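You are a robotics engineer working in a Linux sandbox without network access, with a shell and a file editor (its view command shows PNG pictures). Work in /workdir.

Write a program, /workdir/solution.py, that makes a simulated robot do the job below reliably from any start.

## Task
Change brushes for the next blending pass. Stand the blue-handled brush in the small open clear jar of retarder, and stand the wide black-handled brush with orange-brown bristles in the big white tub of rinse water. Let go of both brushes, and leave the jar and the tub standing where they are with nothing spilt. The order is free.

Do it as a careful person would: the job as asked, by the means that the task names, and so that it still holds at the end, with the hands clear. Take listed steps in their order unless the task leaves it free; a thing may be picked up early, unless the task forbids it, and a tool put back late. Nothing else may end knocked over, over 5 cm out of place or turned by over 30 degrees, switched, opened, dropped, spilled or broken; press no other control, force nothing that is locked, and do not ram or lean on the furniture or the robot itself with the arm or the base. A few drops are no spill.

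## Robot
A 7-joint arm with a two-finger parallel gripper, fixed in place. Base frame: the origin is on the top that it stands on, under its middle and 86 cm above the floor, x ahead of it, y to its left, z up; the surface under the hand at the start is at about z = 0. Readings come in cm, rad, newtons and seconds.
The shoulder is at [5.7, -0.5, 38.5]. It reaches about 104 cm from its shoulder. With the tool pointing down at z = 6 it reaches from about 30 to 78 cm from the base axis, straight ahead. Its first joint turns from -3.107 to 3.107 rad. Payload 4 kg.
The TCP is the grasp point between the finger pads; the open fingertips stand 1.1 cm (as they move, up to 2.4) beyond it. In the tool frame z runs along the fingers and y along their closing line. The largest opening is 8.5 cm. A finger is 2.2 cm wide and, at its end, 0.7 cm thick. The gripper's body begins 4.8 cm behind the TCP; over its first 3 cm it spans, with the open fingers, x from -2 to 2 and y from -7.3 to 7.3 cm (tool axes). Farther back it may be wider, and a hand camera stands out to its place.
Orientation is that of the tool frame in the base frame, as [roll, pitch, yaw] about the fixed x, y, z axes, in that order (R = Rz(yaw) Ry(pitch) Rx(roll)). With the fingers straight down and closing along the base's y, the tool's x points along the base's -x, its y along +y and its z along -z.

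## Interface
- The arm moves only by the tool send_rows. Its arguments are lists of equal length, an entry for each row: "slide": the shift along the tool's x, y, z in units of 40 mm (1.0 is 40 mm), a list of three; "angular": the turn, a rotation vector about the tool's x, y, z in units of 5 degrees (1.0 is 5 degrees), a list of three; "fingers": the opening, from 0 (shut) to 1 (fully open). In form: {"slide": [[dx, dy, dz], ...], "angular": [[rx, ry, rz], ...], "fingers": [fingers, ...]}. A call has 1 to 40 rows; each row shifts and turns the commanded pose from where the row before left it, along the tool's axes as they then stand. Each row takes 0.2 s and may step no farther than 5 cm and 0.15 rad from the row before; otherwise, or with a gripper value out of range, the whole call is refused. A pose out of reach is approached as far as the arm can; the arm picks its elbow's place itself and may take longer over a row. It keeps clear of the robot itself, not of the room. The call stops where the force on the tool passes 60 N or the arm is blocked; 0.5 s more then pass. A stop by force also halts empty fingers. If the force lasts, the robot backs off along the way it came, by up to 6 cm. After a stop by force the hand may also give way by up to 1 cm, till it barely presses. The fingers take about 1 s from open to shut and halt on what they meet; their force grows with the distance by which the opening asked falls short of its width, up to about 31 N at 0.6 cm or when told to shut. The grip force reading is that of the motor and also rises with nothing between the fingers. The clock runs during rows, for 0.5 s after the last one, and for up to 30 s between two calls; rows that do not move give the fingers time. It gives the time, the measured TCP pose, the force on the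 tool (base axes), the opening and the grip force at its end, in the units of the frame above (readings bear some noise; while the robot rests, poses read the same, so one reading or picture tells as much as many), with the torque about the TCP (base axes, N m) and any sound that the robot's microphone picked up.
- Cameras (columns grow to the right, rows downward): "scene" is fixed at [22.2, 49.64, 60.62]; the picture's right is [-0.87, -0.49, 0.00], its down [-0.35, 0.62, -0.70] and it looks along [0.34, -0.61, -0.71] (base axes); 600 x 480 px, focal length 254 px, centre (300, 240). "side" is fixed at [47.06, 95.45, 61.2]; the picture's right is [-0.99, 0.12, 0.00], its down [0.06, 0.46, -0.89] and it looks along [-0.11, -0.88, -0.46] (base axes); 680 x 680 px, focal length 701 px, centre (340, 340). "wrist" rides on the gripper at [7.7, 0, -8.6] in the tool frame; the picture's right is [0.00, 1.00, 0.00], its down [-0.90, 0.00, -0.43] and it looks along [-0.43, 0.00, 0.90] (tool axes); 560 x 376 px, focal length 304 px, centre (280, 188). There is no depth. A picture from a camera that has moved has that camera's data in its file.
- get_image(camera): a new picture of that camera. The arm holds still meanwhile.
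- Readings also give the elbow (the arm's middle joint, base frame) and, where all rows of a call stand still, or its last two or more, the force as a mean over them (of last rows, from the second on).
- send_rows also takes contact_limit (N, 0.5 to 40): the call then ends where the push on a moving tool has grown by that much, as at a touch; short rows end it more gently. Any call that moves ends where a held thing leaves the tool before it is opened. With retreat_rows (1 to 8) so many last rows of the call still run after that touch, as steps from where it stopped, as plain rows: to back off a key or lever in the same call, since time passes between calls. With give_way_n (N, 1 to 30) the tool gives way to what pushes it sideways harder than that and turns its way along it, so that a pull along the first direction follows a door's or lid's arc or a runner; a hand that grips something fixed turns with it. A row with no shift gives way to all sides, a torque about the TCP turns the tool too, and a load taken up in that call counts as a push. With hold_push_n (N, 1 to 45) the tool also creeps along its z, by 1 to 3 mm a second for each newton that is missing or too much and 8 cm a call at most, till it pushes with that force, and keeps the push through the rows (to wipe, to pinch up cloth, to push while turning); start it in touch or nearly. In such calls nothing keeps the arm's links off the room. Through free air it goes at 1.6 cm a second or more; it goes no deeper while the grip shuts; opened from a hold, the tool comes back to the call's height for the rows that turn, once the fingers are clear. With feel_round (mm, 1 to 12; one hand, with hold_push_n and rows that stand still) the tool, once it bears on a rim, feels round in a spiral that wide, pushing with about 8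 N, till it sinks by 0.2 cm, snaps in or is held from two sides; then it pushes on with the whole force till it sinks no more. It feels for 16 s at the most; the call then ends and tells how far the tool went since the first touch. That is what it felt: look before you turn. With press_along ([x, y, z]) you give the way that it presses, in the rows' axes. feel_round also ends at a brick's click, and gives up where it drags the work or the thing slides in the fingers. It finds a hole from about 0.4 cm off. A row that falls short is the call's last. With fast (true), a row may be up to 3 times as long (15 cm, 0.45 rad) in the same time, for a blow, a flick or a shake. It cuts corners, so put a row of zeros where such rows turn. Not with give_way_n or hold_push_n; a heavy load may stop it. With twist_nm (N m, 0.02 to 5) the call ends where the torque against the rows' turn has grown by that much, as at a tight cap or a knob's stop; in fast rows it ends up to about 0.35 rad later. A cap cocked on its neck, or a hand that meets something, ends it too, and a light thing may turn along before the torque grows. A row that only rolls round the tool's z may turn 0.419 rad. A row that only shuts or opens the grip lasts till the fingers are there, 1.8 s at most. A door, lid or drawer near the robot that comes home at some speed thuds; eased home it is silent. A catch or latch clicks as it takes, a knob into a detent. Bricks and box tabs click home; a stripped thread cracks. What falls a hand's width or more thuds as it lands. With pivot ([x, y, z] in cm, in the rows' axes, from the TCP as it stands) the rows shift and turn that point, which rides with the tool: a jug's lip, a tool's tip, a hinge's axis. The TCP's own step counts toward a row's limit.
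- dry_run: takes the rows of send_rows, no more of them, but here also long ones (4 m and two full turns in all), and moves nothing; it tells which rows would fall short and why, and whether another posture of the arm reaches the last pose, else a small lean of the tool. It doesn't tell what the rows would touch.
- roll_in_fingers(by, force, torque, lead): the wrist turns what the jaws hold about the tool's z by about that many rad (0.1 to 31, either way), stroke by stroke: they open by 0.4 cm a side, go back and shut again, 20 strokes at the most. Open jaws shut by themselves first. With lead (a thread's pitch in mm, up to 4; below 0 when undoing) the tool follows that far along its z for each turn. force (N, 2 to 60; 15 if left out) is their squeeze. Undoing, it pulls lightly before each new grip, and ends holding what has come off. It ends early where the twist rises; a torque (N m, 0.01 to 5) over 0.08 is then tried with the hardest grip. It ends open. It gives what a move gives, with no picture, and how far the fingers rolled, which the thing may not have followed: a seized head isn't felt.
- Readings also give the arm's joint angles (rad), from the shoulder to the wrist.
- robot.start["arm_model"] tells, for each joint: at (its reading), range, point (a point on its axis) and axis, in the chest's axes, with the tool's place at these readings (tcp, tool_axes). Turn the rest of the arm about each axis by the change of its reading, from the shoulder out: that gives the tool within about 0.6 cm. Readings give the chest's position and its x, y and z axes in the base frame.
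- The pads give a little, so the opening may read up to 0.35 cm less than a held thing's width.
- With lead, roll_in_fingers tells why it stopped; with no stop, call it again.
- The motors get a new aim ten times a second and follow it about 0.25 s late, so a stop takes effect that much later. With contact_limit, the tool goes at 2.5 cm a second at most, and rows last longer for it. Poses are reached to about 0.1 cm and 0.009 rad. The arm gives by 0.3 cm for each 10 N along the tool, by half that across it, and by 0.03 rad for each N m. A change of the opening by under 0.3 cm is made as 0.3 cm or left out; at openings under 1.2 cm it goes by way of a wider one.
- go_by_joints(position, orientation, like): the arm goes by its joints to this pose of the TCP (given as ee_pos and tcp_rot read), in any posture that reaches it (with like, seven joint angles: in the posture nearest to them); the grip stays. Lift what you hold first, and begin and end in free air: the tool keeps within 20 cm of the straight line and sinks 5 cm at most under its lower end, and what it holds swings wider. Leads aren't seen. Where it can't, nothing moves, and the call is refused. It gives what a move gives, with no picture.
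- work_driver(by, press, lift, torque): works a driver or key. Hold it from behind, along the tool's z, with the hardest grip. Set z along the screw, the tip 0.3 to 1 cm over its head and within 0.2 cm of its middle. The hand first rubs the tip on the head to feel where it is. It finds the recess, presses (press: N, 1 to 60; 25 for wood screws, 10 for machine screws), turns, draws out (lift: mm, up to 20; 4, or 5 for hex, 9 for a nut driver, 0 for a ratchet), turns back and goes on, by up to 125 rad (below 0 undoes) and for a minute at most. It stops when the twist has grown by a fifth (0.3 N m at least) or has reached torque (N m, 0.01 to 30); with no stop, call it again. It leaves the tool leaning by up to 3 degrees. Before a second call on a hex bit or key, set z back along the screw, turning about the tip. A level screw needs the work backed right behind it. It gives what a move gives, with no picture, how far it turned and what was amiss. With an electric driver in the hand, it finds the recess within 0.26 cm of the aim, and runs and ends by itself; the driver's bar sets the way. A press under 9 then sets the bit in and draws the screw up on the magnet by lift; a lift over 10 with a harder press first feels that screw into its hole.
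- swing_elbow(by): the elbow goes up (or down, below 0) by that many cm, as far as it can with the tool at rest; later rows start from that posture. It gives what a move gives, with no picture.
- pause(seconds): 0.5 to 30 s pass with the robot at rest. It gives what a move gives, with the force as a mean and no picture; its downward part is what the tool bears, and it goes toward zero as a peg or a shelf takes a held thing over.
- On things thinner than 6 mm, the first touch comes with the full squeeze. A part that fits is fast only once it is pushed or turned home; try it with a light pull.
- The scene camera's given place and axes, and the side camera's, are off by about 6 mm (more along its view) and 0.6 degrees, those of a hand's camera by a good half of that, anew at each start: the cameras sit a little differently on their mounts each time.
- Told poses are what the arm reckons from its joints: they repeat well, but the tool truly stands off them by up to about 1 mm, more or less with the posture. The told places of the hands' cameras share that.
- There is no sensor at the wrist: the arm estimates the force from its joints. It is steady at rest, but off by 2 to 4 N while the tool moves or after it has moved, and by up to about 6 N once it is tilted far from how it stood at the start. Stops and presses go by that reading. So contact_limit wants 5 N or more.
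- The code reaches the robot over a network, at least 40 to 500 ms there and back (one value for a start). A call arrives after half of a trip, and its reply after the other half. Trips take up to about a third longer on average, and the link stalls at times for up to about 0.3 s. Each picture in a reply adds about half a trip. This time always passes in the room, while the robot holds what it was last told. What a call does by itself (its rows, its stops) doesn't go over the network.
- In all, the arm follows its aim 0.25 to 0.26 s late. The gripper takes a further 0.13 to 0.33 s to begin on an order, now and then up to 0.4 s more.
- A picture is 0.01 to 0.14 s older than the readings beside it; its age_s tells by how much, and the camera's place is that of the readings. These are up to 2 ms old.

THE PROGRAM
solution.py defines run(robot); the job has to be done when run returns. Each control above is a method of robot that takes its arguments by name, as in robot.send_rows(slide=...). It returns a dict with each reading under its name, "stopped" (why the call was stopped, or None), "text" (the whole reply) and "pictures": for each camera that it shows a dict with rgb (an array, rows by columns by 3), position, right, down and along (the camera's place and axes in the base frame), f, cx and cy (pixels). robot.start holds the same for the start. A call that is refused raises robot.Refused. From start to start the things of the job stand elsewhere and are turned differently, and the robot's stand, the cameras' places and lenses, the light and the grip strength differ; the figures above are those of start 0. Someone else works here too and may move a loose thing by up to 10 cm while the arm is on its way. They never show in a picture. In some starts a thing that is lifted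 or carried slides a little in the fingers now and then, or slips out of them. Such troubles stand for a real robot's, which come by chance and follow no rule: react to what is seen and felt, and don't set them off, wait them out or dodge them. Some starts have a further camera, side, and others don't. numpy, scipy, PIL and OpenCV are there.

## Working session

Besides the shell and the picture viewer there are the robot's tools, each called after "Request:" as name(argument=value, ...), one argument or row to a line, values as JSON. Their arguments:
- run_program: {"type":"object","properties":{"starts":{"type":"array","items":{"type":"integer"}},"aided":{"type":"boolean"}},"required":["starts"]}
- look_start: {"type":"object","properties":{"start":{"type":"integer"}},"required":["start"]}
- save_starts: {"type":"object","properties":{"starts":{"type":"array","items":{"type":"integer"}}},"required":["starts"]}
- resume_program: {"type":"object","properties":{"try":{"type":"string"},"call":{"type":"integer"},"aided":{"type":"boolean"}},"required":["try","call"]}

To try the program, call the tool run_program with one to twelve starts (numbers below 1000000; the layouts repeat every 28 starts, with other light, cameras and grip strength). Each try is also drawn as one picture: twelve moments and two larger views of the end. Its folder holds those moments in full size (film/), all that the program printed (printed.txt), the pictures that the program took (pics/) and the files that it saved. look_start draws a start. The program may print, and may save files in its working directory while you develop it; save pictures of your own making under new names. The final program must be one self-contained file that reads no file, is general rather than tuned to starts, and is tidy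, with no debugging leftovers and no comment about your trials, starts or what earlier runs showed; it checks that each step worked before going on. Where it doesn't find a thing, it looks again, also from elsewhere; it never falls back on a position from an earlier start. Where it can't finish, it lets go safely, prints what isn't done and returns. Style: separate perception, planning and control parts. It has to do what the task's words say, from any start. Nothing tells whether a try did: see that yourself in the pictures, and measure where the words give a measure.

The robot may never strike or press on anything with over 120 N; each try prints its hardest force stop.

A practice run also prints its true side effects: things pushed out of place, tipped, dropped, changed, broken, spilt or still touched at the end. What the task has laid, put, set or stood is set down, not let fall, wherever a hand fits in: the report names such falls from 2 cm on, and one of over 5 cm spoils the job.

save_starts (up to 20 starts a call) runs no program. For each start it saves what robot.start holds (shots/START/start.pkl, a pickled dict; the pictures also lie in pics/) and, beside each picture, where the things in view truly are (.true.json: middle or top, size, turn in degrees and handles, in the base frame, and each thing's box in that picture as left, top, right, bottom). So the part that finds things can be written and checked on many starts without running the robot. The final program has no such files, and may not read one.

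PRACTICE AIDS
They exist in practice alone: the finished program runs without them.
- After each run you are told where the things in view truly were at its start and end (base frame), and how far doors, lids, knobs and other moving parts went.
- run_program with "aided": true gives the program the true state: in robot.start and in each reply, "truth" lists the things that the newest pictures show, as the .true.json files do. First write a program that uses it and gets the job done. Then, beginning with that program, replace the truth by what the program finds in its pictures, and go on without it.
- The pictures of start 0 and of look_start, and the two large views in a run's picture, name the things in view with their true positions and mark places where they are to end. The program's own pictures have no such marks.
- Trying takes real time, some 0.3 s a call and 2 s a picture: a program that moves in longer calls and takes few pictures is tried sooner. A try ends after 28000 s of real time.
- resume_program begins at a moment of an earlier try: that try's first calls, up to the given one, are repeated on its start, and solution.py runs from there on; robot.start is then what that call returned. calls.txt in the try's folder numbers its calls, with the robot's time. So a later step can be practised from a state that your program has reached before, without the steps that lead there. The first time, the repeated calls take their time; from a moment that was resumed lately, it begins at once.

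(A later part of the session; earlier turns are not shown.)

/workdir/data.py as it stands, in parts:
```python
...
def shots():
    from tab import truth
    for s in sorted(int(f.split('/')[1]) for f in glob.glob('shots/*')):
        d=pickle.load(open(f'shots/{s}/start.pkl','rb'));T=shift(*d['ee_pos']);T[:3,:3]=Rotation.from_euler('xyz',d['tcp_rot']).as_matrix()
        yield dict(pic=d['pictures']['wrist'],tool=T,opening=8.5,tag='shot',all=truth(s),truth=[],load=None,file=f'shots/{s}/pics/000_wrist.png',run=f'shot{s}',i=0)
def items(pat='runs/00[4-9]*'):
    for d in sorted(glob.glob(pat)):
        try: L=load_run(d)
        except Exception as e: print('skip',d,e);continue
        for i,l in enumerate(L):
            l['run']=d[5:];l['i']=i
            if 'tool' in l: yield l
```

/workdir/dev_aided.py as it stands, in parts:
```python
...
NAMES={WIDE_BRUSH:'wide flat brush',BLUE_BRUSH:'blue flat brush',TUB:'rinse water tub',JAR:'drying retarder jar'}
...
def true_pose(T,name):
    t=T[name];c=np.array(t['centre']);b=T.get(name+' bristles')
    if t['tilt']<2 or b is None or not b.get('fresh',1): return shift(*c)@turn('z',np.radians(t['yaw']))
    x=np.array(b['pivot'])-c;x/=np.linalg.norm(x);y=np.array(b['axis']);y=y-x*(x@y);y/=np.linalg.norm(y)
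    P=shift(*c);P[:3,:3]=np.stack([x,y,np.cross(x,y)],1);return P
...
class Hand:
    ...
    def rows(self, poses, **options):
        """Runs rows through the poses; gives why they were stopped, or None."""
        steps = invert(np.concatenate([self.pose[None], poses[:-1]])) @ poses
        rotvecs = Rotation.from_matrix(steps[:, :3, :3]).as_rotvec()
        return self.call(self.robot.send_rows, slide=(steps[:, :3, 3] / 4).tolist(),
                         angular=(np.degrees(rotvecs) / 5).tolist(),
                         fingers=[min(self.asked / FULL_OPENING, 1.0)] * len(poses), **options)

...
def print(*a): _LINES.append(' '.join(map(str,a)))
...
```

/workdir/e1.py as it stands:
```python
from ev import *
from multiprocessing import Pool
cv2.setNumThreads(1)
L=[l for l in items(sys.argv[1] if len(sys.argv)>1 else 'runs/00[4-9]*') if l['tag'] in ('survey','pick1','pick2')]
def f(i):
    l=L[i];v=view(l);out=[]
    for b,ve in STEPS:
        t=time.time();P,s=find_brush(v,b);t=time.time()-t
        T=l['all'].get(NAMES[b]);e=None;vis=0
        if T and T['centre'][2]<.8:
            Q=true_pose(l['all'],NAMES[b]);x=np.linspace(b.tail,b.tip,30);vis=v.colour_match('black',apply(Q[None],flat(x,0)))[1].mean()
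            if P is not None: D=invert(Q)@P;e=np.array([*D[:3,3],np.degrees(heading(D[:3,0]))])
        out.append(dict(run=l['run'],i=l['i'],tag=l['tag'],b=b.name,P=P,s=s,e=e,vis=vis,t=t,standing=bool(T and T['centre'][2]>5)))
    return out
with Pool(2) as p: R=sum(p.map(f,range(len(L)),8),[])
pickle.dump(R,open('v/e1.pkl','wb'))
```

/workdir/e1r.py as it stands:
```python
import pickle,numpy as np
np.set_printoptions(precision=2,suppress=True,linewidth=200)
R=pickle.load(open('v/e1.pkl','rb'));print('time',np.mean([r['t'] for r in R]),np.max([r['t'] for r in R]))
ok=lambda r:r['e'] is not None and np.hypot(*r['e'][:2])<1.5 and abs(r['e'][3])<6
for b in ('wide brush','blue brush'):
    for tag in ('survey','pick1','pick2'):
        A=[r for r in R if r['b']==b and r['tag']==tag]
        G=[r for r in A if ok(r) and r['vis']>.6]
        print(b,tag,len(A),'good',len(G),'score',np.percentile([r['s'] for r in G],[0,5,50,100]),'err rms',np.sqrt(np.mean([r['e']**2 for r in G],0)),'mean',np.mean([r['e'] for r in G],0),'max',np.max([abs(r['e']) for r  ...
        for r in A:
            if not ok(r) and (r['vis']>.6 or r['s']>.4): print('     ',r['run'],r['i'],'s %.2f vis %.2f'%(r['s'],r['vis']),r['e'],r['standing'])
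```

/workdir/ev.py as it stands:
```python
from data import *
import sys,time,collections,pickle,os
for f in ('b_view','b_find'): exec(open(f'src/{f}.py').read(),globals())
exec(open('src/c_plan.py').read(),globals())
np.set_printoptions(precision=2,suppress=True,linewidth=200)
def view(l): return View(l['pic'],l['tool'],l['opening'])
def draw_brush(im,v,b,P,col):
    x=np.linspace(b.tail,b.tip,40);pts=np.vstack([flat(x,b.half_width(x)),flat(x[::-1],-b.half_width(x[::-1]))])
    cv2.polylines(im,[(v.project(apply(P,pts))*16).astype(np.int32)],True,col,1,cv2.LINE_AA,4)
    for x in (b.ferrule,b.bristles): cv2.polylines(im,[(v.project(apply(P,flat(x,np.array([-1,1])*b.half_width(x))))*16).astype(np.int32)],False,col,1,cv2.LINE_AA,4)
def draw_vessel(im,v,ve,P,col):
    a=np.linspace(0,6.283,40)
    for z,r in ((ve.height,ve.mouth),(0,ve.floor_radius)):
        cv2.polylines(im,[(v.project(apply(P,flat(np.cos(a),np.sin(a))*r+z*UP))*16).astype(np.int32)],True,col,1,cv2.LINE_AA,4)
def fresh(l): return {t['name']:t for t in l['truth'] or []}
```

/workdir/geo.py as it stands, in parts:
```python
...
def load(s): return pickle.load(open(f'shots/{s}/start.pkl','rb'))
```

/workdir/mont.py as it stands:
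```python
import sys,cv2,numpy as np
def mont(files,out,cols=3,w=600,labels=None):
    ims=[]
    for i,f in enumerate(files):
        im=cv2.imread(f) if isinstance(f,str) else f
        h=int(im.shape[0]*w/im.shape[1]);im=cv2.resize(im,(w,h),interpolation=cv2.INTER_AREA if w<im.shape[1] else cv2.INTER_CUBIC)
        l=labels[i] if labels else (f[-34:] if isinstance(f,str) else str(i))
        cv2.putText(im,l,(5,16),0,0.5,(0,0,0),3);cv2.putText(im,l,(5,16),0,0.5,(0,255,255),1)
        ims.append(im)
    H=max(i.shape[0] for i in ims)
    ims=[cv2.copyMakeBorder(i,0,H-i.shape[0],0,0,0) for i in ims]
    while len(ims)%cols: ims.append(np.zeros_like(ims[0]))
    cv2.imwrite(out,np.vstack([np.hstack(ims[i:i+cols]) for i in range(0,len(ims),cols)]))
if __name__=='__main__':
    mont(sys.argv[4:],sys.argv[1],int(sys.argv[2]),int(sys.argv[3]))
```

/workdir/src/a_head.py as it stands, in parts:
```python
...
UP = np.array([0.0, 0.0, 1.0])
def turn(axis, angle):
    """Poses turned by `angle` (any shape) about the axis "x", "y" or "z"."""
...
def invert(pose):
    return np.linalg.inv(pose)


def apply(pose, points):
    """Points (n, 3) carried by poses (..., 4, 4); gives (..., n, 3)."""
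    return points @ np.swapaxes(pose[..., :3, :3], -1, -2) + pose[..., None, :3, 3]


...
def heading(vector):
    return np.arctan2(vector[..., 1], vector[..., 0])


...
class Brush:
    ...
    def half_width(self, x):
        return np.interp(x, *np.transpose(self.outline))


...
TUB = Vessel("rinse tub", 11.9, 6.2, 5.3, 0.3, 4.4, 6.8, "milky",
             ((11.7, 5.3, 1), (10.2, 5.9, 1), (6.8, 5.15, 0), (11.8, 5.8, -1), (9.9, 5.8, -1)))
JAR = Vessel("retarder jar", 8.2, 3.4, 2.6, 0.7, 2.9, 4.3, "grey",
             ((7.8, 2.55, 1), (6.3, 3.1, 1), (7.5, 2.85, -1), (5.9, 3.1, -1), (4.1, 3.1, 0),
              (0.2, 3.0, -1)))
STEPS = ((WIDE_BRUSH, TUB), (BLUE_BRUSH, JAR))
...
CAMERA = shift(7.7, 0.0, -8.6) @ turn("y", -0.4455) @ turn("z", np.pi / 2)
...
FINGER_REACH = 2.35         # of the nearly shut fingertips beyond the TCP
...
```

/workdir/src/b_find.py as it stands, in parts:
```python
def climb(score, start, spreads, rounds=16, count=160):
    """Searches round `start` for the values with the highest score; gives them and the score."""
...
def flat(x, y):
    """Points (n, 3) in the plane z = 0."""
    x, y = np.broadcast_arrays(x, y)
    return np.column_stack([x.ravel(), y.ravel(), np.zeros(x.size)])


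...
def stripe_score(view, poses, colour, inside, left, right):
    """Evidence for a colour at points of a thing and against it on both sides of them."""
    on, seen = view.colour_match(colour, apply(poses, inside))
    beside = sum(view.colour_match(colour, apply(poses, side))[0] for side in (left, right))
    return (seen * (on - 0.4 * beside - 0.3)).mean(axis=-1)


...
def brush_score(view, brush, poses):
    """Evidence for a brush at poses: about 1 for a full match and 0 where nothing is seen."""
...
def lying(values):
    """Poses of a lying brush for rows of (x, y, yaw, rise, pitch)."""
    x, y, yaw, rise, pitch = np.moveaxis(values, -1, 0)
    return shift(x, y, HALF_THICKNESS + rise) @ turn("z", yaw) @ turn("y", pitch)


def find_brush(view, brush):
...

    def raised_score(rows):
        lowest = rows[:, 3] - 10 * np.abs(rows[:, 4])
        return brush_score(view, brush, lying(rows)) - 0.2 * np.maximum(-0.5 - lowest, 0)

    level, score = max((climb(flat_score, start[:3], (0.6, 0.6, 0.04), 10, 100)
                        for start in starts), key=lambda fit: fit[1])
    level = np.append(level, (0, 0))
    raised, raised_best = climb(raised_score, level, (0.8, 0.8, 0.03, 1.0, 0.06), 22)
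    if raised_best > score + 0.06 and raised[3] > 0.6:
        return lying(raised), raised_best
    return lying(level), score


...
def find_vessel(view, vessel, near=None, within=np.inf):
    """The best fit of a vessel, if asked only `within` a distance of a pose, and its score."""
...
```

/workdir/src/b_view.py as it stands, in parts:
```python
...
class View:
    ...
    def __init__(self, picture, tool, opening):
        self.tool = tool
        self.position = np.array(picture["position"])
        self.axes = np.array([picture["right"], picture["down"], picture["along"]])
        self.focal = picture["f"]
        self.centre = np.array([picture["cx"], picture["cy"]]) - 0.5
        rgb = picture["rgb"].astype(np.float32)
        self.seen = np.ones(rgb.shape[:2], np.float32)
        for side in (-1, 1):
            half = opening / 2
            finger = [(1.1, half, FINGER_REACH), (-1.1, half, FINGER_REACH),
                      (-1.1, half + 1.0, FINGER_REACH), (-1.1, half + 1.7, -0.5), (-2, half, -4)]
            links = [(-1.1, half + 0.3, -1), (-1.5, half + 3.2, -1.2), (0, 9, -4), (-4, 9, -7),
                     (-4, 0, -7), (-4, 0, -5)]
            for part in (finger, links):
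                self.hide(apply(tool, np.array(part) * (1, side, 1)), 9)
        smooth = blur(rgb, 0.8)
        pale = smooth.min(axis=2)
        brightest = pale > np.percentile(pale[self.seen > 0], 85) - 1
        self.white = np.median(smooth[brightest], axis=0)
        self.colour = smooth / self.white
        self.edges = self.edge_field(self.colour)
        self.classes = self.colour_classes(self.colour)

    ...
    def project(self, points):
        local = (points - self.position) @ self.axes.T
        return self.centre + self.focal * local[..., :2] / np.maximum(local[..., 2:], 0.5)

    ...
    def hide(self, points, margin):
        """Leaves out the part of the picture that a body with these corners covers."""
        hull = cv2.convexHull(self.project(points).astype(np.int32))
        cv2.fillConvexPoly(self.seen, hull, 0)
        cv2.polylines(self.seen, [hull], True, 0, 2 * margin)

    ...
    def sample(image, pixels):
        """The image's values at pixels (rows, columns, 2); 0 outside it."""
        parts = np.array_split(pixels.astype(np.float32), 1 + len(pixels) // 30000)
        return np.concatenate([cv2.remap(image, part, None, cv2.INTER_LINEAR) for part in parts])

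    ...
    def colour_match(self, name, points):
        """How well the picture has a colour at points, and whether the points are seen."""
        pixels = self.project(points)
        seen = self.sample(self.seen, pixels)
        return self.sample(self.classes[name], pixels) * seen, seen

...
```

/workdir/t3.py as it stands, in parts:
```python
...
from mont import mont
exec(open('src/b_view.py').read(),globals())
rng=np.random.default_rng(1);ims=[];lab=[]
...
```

View /workdir/v/a.png

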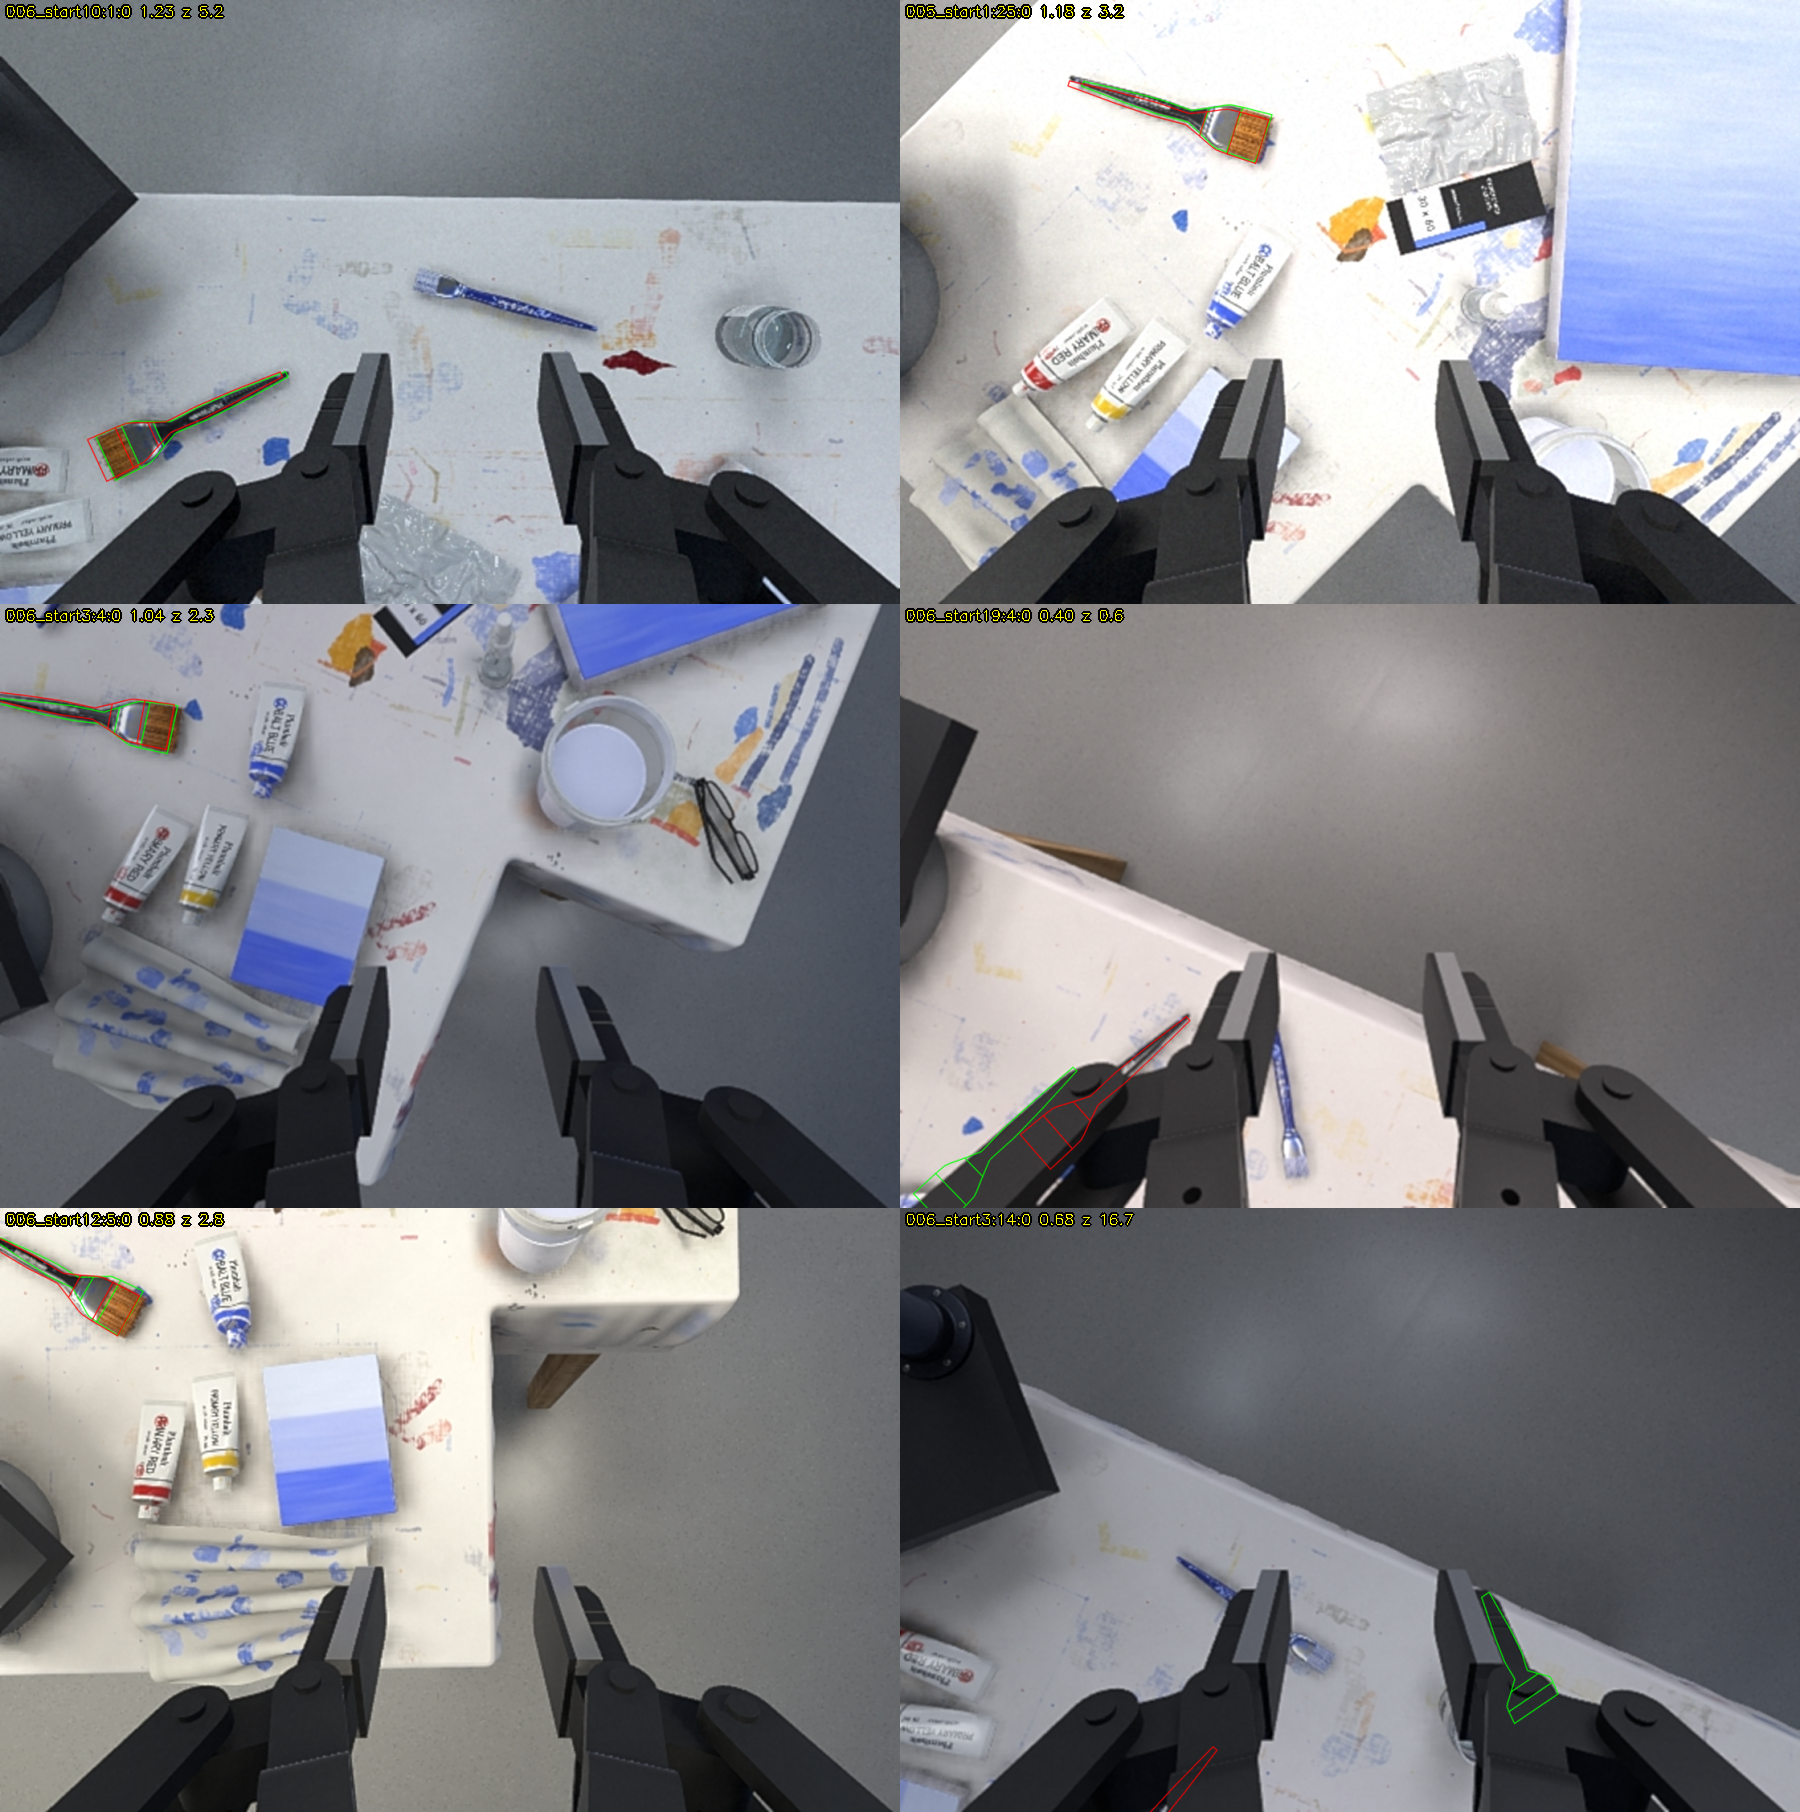

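```bash
cd /workdir && python3 - <<'E'
s=open('src/b_view.py').read()
a=s.index("            finger = [");b=s.index("            for part in (finger")
s=s[:a]+'''            finger = [(1.1, half, FINGER_REACH), (-1.1, half, FINGER_REACH),
                      (1.1, half + 0.8, FINGER_REACH), (1.1, half + 1.3, 0), (1.1, half + 1.3, -2),
                      (-2, half, -2)]
            links = [(1.1, half + 0.5, -1.7), (1.9, half + 2.3, -2.0), (1.9, half + 3.1, -2.6),
                     (1.9, half + 4.2, -6.5), (-4, 9, -7), (-4, 0, -7), (-4, 0, -5)]
'''+s[b:]
open('src/b_view.py','w').write(s)
E
cat > t4.py <<'E'
from ev import *
from mont import mont
L=list(items('runs/006_start1[029]'))+list(items('runs/006_start3'));ims=[]
sel=[[l for l in L if l['run']==r and l['tag']==t][k] for r,t,k in (('006_start19','survey',4),('006_start10','pick1',0),('006_start12','pick2',0),('006_start3','survey',3),('006_start19','lifted',0),('006_start12','stand1',1),('006_start10','lifted',0),('006_start3','stand2',0))]+[next(shots())]
for l in sel:
    v=view(l);im=l['pic']['rgb'][...,::-1].copy();c,_=cv2.findContours((v.seen<.5).astype(np.uint8),0,1);cv2.drawContours(im,c,-1,(0,255,0),1);ims.append(im)
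mont(ims,'v/a.png',3,600,['f %.0f op %.1f'%(l['pic']['f'],l['opening']) for l in sel])
# distortion: floor edge curvature
for l in items():
    if l['tag']!='survey' or l['i']>7: continue
    g=cv2.GaussianBlur(l['pic']['rgb'].mean(2).astype(np.float32),(0,0),1);d=np.diff(g,axis=0)[:170]
    x=np.arange(110,555);y=d[:,x].argmax(0);s=d[y,x]
    if np.percentile(s,5)<12 or y.min()<2 or y.max()>167: continue
    y=y+.5*(d[y-1,x]-d[y+1,x])/(d[y-1,x]-2*s+d[y+1,x]);u=(x-280)/l['pic']['f'];p=np.polyfit(u,y-188,2)
    if np.std(np.polyval(p,u)-y+188)<.6: print(l['run'],l['i'],p,'k1~%.3f'%(p[0]/p[2]))
E
python3 t4.py
```

```text
005_start1 5 [  0.08   6.04 -68.24] k1~-0.001
005_start11 1 [ -0.08   5.78 -91.86] k1~0.001
005_start13 5 [ -0.09   3.87 -89.94] k1~0.001
005_start2 1 [ -0.05   4.19 -67.31] k1~0.001
005_start7 5 [ -0.02   1.79 -67.89] k1~0.000
006_start10 1 [ -0.03   3.84 -66.24] k1~0.000
006_start12 1 [ -0.03   4.73 -66.92] k1~0.000
006_start15 5 [  0.06   7.14 -66.3 ] k1~-0.001
006_start19 3 [  0.21   0.72 -49.28] k1~-0.004
006_start4 5 [  0.09   4.53 -66.9 ] k1~-0.001
006_start5 1 [ -0.05   5.49 -67.29] k1~0.001
006_start6 1 [ -0.07   5.54 -93.91] k1~0.001
006_start8 1 [  0.03   5.26 -68.83] k1~-0.001
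```

View /workdir/v/a.png

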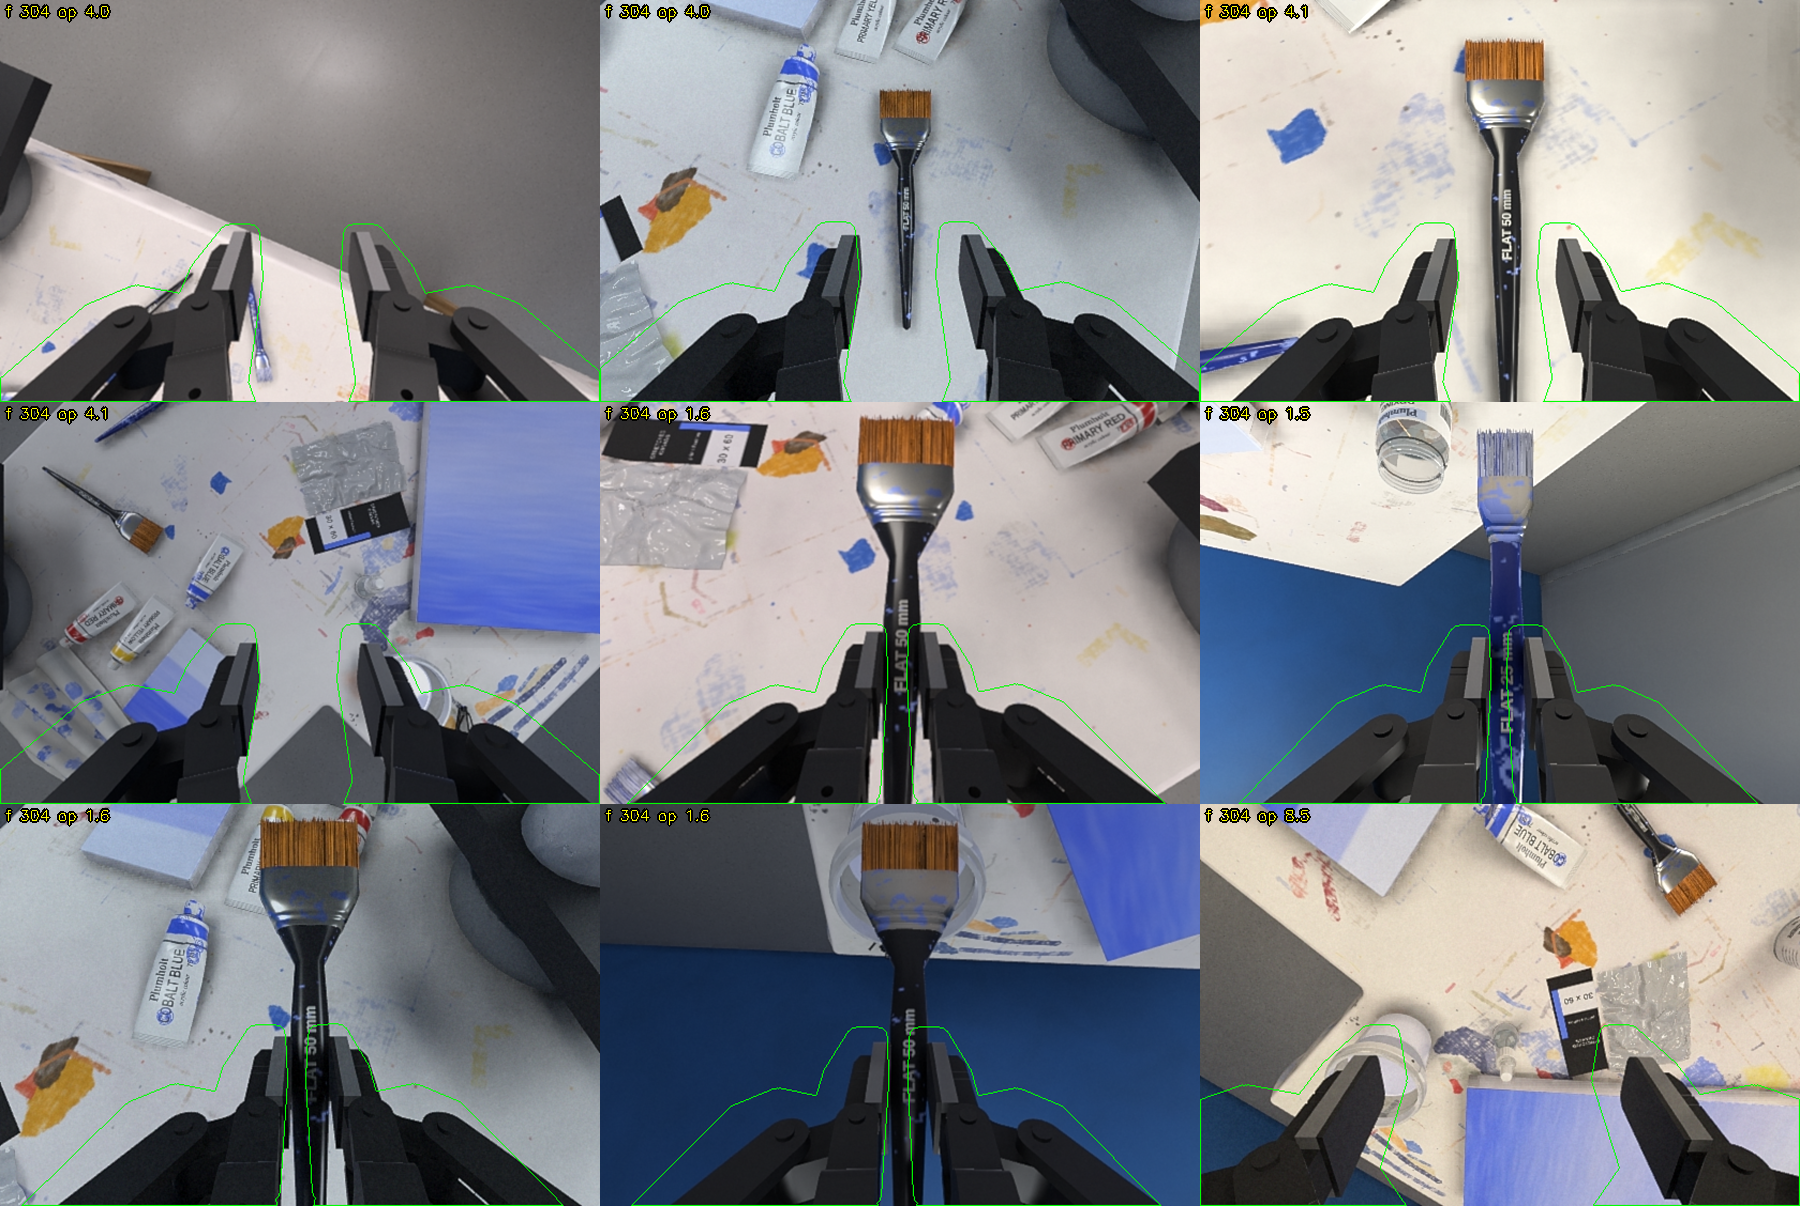

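```bash
cd /workdir && python3 - <<'E'
s=open('src/b_find.py').read()
s=s.replace('''    beside = sum(view.colour_match(colour, apply(poses, side))[0] for side in (left, right))
    return (seen * (on - 0.4 * beside - 0.3)).mean(axis=-1)''','''    beside = np.maximum(*(view.colour_match(colour, apply(poses, side))[0] for side in (left, right)))
    return (seen * (on - 0.7 * beside - 0.3)).mean(axis=-1)''')
s=s.replace('''        return brush_score(view, brush, lying(rows)) - 0.2 * np.maximum(-0.5 - lowest, 0)
''','''        unlikely = np.maximum(-0.5 - lowest, 0) + np.maximum(rows[:, 3] - 4.5, 0)
        return brush_score(view, brush, lying(rows)) - 0.2 * unlikely
''')
s=s.replace('''    raised, raised_best = climb(raised_score, level, (0.8, 0.8, 0.03, 1.0, 0.06), 22)
    if raised_best > score + 0.06 and raised[3] > 0.6:
        return lying(raised), raised_best
''','''    if np.linalg.norm(lying(level)[:3, 3] - view.position) < 36:
        raised, raised_best = climb(raised_score, level, (0.8, 0.8, 0.03, 1.0, 0.06), 22)
        if raised_best > score + 0.08 and raised[3] > 0.7:
            return lying(raised), raised_best
''')
open('src/b_find.py','w').write(s)
s=open('e1r.py').read().replace("r['s']>.4","r['s']>.45").replace("for r in A:\n","print('   false max',sorted([round(r['s'],2) for r in A if not ok(r) and r['vis']<.2])[-6:])\n        for r in A:\n")
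open('e1r.py','w').write(s)
E
OMP_NUM_THREADS=1 timeout 570 python3 e1.py; python3 e1r.py | head -70
```

```text
time 0.24630553200400088 0.4020366668701172
wide brush survey 328 good 126 score [0.55 0.69 1.01 1.28] err rms [0.39 0.52 0.   0.7 ] mean [ 0.13  0.05  0.   -0.28] max [0.86 1.2  0.   2.77]
   false max [np.float64(0.56), np.float64(0.58), np.float64(0.59), np.float64(0.59), np.float64(0.59), np.float64(0.61)]
      005_start1 55 s 0.53 vis 0.00 None True
      005_start1 68 s 0.55 vis 0.00 None True
      005_start11 46 s 0.47 vis 0.00 None True
      005_start11 60 s 0.47 vis 0.00 None True
      005_start7 30 s 0.46 vis 0.00 None True
      006_start10 53 s 0.59 vis 0.00 None True
      006_start10 54 s 0.59 vis 0.00 None True
      006_start10 66 s 0.58 vis 0.00 None True
      006_start10 67 s 0.61 vis 0.00 None True
      006_start4 0 s 0.70 vis 0.77 [-1.16 -1.22  0.   -0.44] False
      006_start4 32 s 0.55 vis 0.00 None True
      006_start4 33 s 0.47 vis 0.00 None True
      006_start4 43 s 0.56 vis 0.00 None True
      006_start4 44 s 0.46 vis 0.00 None True
      006_start6 42 s 0.59 vis 0.00 None True
wide brush pick1 91 good 50 score [0.8  0.95 1.13 1.27] err rms [0.36 0.32 0.   0.42] mean [ 0.07 -0.22  0.   -0.16] max [0.94 0.7  0.   1.08]
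   false max [np.float64(0.3), np.float64(0.3), np.float64(0.31), np.float64(0.31), np.float64(0.39), np.float64(0.41)]
wide brush pick2 88 good 46 score [0.74 0.8  1.01 1.12] err rms [0.34 0.33 0.17 0.81] mean [ 0.12 -0.19  0.02 -0.13] max [1.02 1.32 1.15 4.5 ]
   false max [np.float64(0.3), np.float64(0.3), np.float64(0.3), np.float64(0.34), np.float64(0.49), np.float64(0.63)]
      005_start1 9 s 0.39 vis 0.77 [ 0.46 -1.53  0.    5.97] False
      005_start2 27 s 0.49 vis 0.00 None True
      005_start27 23 s 0.63 vis 0.00 None True
blue brush survey 328 good 111 score [0.54 0.7  1.03 1.18] err rms [0.43 0.41 0.   0.68] mean [-0.05 -0.18  0.   -0.04] max [0.87 1.31 0.   2.19]
   false max [np.float64(0.46), np.float64(0.47), np.float64(0.47), np.float64(0.48), np.float64(0.48), np.float64(0.48)]
      005_start7 2 s 0.47 vis 0.00 [36.36  7.56  0.   85.66] False
      005_start7 30 s 0.46 vis 0.00 [35.6   8.07  0.   86.88] False
      005_start7 41 s 0.48 vis 0.00 [35.23  7.87  0.   88.42] False
      005_start7 52 s 0.46 vis 0.00 [35.39  7.89  0.   86.69] False
      006_start14 2 s 0.48 vis 0.00 [ 36.71 -33.82   0.     4.96] False
      006_start19 0 s 0.47 vis 0.00 [ 13.63 -68.35   0.    67.55] False
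      006_start6 4 s 0.46 vis 0.00 [ -3.25  49.74   0.   158.32] False
      006_start6 14 s 0.46 vis 0.00 [ -3.28  49.73   0.   158.91] False
      006_start6 23 s 0.46 vis 0.00 [ -3.24  49.74   0.   159.17] False
      006_start6 42 s 0.46 vis 0.00 [ -2.14  49.83   0.   157.88] False
      006_start8 4 s 0.48 vis 0.00 [ -12.71   43.39    0.   -177.72] False
blue brush pick1 91 good 55 score [0.6  0.7  1.07 1.22] err rms [0.27 0.34 0.46 0.55] mean [ 0.   -0.22  0.15 -0.14] max [0.87 1.02 1.71 1.86]
   false max [np.float64(0.32), np.float64(0.33), np.float64(0.34), np.float64(0.35), np.float64(0.41), np.float64(0.42)]
blue brush pick2 88 good 40 score [0.64 0.68 1.   1.12] err rms [0.27 0.23 0.32 0.48] mean [-0.09 -0.16  0.1  -0.15] max [0.59 0.56 1.2  1.06]
   false max [np.float64(0.24), np.float64(0.24), np.float64(0.29), np.float64(0.41), np.float64(0.42), np.float64(0.42)]
      006_start15 9 s 0.65 vis 0.53 [ -0.82  -1.76   2.5  -13.57] False
      006_start3 41 s 0.78 vis 0.47 [-1.56 -1.04  0.    2.16] False
      006_start4 9 s 0.79 vis 0.53 [ -1.08  -2.71   2.29 -16.59] False
```

```bash
cd /workdir && cat > e2.py <<'E'
from ev import *
from multiprocessing import Pool
cv2.setNumThreads(1)
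L=[l for l in items(sys.argv[1] if len(sys.argv)>1 else 'runs/00[4-9]*') if l['tag'] in ('vessel','stand1','stand2','check') or l['tag']=='survey' and l['i']<10]
def hide_load(v,l):
    if l['load']:
        b=[b for b,_ in STEPS if b.name==l['load'][0]][0]
        for a,c in ((b.tail,b.ferrule-1),(b.ferrule-1,b.tip+.3)):
            x=np.linspace(a,c,5);P=np.vstack([flat(x,s*b.half_width(x))+z*UP for s in(-1,1) for z in (-.5,.5)]);v.hide(apply(v.tool@l['load'][1],P[(invert(CAMERA)@l['load'][1])[2,:3]@P.T+(invert(CAMERA)@l['load'][1])[2,3]>2]),8)
def f(i):
    l=L[i];v=view(l);out=[];hide_load(v,l)
    for b,ve in STEPS:
        if NAMES[ve] not in l['all']: continue
        Q=true_pose(l['all'],NAMES[ve]);a=np.linspace(0,6.28,30)
        if l['tag']!='survey' and np.linalg.norm(Q[:2,3]-v.position[:2])>40: continue
        t=time.time();P,s=find_vessel(v,ve) if l['tag']=='survey' else find_vessel(v,ve,Q,1.5 if l['tag']=='stand2' else 14);t=time.time()-t
        vis=v.colour_match('black',apply(Q[None],flat(np.cos(a),np.sin(a))*ve.mouth+ve.height*.8*UP))[1].mean()
        e=None if P is None else (turn('z',-heading(Q[:3,3]-v.position))[:3,:3]@(P-Q)[:3,3])[:2]
        out.append(dict(run=l['run'],i=l['i'],tag=l['tag'],b=ve.name,P=P,s=s,e=e,vis=vis,t=t))
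    return out
if __name__=='__main__':
  with Pool(2) as p: R=sum(p.map(f,range(len(L)),4),[])
  pickle.dump(R,open('v/e2.pkl','wb'))
  print('time',np.mean([r['t'] for r in R]),np.max([r['t'] for r in R]))
  ok=lambda r:r['e'] is not None and np.hypot(*r['e'])<1.5
  for b in (TUB.name,JAR.name):
    for tag in ('survey','vessel','stand1','stand2','check'):
        A=[r for r in R if r['b']==b and r['tag']==tag]
        G=[r for r in A if ok(r) and r['vis']>(.8 if tag!='stand2' else .2)]
        print(b,tag,len(A),'good',len(G),'score',np.percentile([r['s'] for r in G],[0,5,50,100]),'err rms',np.sqrt(np.mean([r['e']**2 for r in G],0)),'mean',np.mean([r['e'] for r in G],0),'max',np.max([abs(r['e']) for r in G],0))
        print('   false max',sorted([round(float(r['s']),2) for r in A if not ok(r)])[-8:])
        for r in A:
            if not ok(r) and r['vis']>.6: print('     ',r['run'],r['i'],'s %.2f vis %.2f'%(r['s'],r['vis']),r['e'])
E
OMP_NUM_THREADS=1 timeout 570 python3 e2.py | head -70
```

```text
time 0.1557481970953111 0.30058717727661133
rinse tub survey 130 good 18 score [0.84 0.89 1.01 1.1 ] err rms [0.31 0.36] mean [-0.06 -0.01] max [0.57 0.78]
   false max [0.42, 0.42, 0.43, 0.43, 0.43, 0.43, 0.44, 0.46]
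rinse tub vessel 18 good 18 score [0.97 1.   1.12 1.21] err rms [0.26 0.25] mean [ 0.09 -0.05] max [0.48 0.49]
   false max []
rinse tub stand1 18 good 17 score [0.74 0.77 0.83 0.87] err rms [0.32 0.22] mean [-0.01  0.08] max [0.91 0.48]
   false max []Traceback (most recent call last):
  File "/workdir/e2.py", line 30, in <module>
    print(b,tag,len(A),'good',len(G),'score',np.percentile([r['s'] for r in G],[0,5,50,100]),'err rms',np.sqrt(np.mean([r['e']**2 for r in G],0)),'mean',np.mean([r['e'] for r in G],0),'max',np.max([abs(r['e']) for r in G],0))
                                             ~~~~~~~~~~~~~^^^^^^^^^^^^^^^^^^^^^^^^^^^^^^^^^^
    return _quantile_unchecked(
        a, q, axis, out, overwrite_input, method, keepdims, weights)
    return _ureduce(a,
                    func=_quantile_ureduce_func,
    ...<5 lines>...
                    overwrite_input=overwrite_input,
                    method=method)
    r = func(a, **kwargs)
    result = _quantile(arr,
                       quantiles=q,
    ...<2 lines>...
                       out=out,
                       weights=wgt)
    slices_having_nans = np.isnan(arr[-1, ...])
                                  ~~~^^^^^^^^^
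IndexError: index -1 is out of bounds for axis 0 with size 0
```

```bash
cd /workdir && sed -i "s/else .2)\]/else .02)]/" e2.py && OMP_NUM_THREADS=1 timeout 570 python3 e2.py | head -70
cat > t5.py <<'E'
from ev import *
from mont import mont
R=pickle.load(open('v/e1.pkl','rb'));L={(l['run'],l['i']):l for l in items() if l['tag'] in('pick1','pick2')}
ims=[]
for b,_ in STEPS:
  for tag in ('pick1','pick2'):
    acc=0;w=0;ea=0
    x,y=np.meshgrid(np.arange(-11,14.5,1/60),np.arange(-3.2,3.2,1/60))
    for r in R:
        if r['b']!=b.name or r['tag']!=tag or r['e'] is None or r['s']<.85 or abs(r['e'][2])>.1 or np.hypot(*r['e'][:2])>1: continue
        l=L[r['run'],r['i']];v=view(l)
        px=v.project(apply(r['P'],flat(x,y))).reshape(x.shape+(2,));s=v.sample(v.seen,px)[...,None]
        acc=acc+v.sample(v.colour,px)*s;w=w+s
    im=np.clip(acc/(w+1e-6)*230,0,255).astype(np.uint8)[...,::-1].copy()
    o=np.array(b.outline)
    for s in (1,): cv2.polylines(im,[np.round((o*(1,s)+(11,3.2))*60).astype(np.int32)],False,(0,255,0))
    for k in range(-11,15): cv2.line(im,((k+11)*60,0),((k+11)*60,12),(0,0,255));cv2.putText(im,str(k),((k+11)*60+2,30),0,.4,(0,0,255))
    for k in (b.ferrule,b.bristles,b.tip): cv2.line(im,(int((k+11)*60),192),(int((k+11)*60),380),(0,255,0))
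    ims.append(im)
cv2.imwrite('v/a.png',np.vstack(ims))
E
python3 t5.py
```

```text
time 0.16288534622287276 0.3356316089630127
rinse tub survey 130 good 18 score [0.84 0.89 1.01 1.1 ] err rms [0.31 0.36] mean [-0.06 -0.01] max [0.57 0.78]
   false max [0.42, 0.42, 0.43, 0.43, 0.43, 0.43, 0.44, 0.46]
rinse tub vessel 18 good 18 score [0.97 1.   1.12 1.21] err rms [0.26 0.25] mean [ 0.09 -0.05] max [0.48 0.49]
   false max []
rinse tub stand1 18 good 17 score [0.74 0.77 0.83 0.87] err rms [0.32 0.22] mean [-0.01  0.08] max [0.91 0.48]
   false max []Traceback (most recent call last):
  File "/workdir/e2.py", line 30, in <module>
    print(b,tag,len(A),'good',len(G),'score',np.percentile([r['s'] for r in G],[0,5,50,100]),'err rms',np.sqrt(np.mean([r['e']**2 for r in G],0)),'mean',np.mean([r['e'] for r in G],0),'max',np.max([abs(r['e']) for r in G],0))
                                             ~~~~~~~~~~~~~^^^^^^^^^^^^^^^^^^^^^^^^^^^^^^^^^^
    return _quantile_unchecked(
        a, q, axis, out, overwrite_input, method, keepdims, weights)
    return _ureduce(a,
                    func=_quantile_ureduce_func,
    ...<5 lines>...
                    overwrite_input=overwrite_input,
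                    method=method)
    r = func(a, **kwargs)
    result = _quantile(arr,
                       quantiles=q,
    ...<2 lines>...
                       out=out,
                       weights=wgt)
    slices_having_nans = np.isnan(arr[-1, ...])
                                  ~~~^^^^^^^^^
IndexError: index -1 is out of bounds for axis 0 with size 0
```

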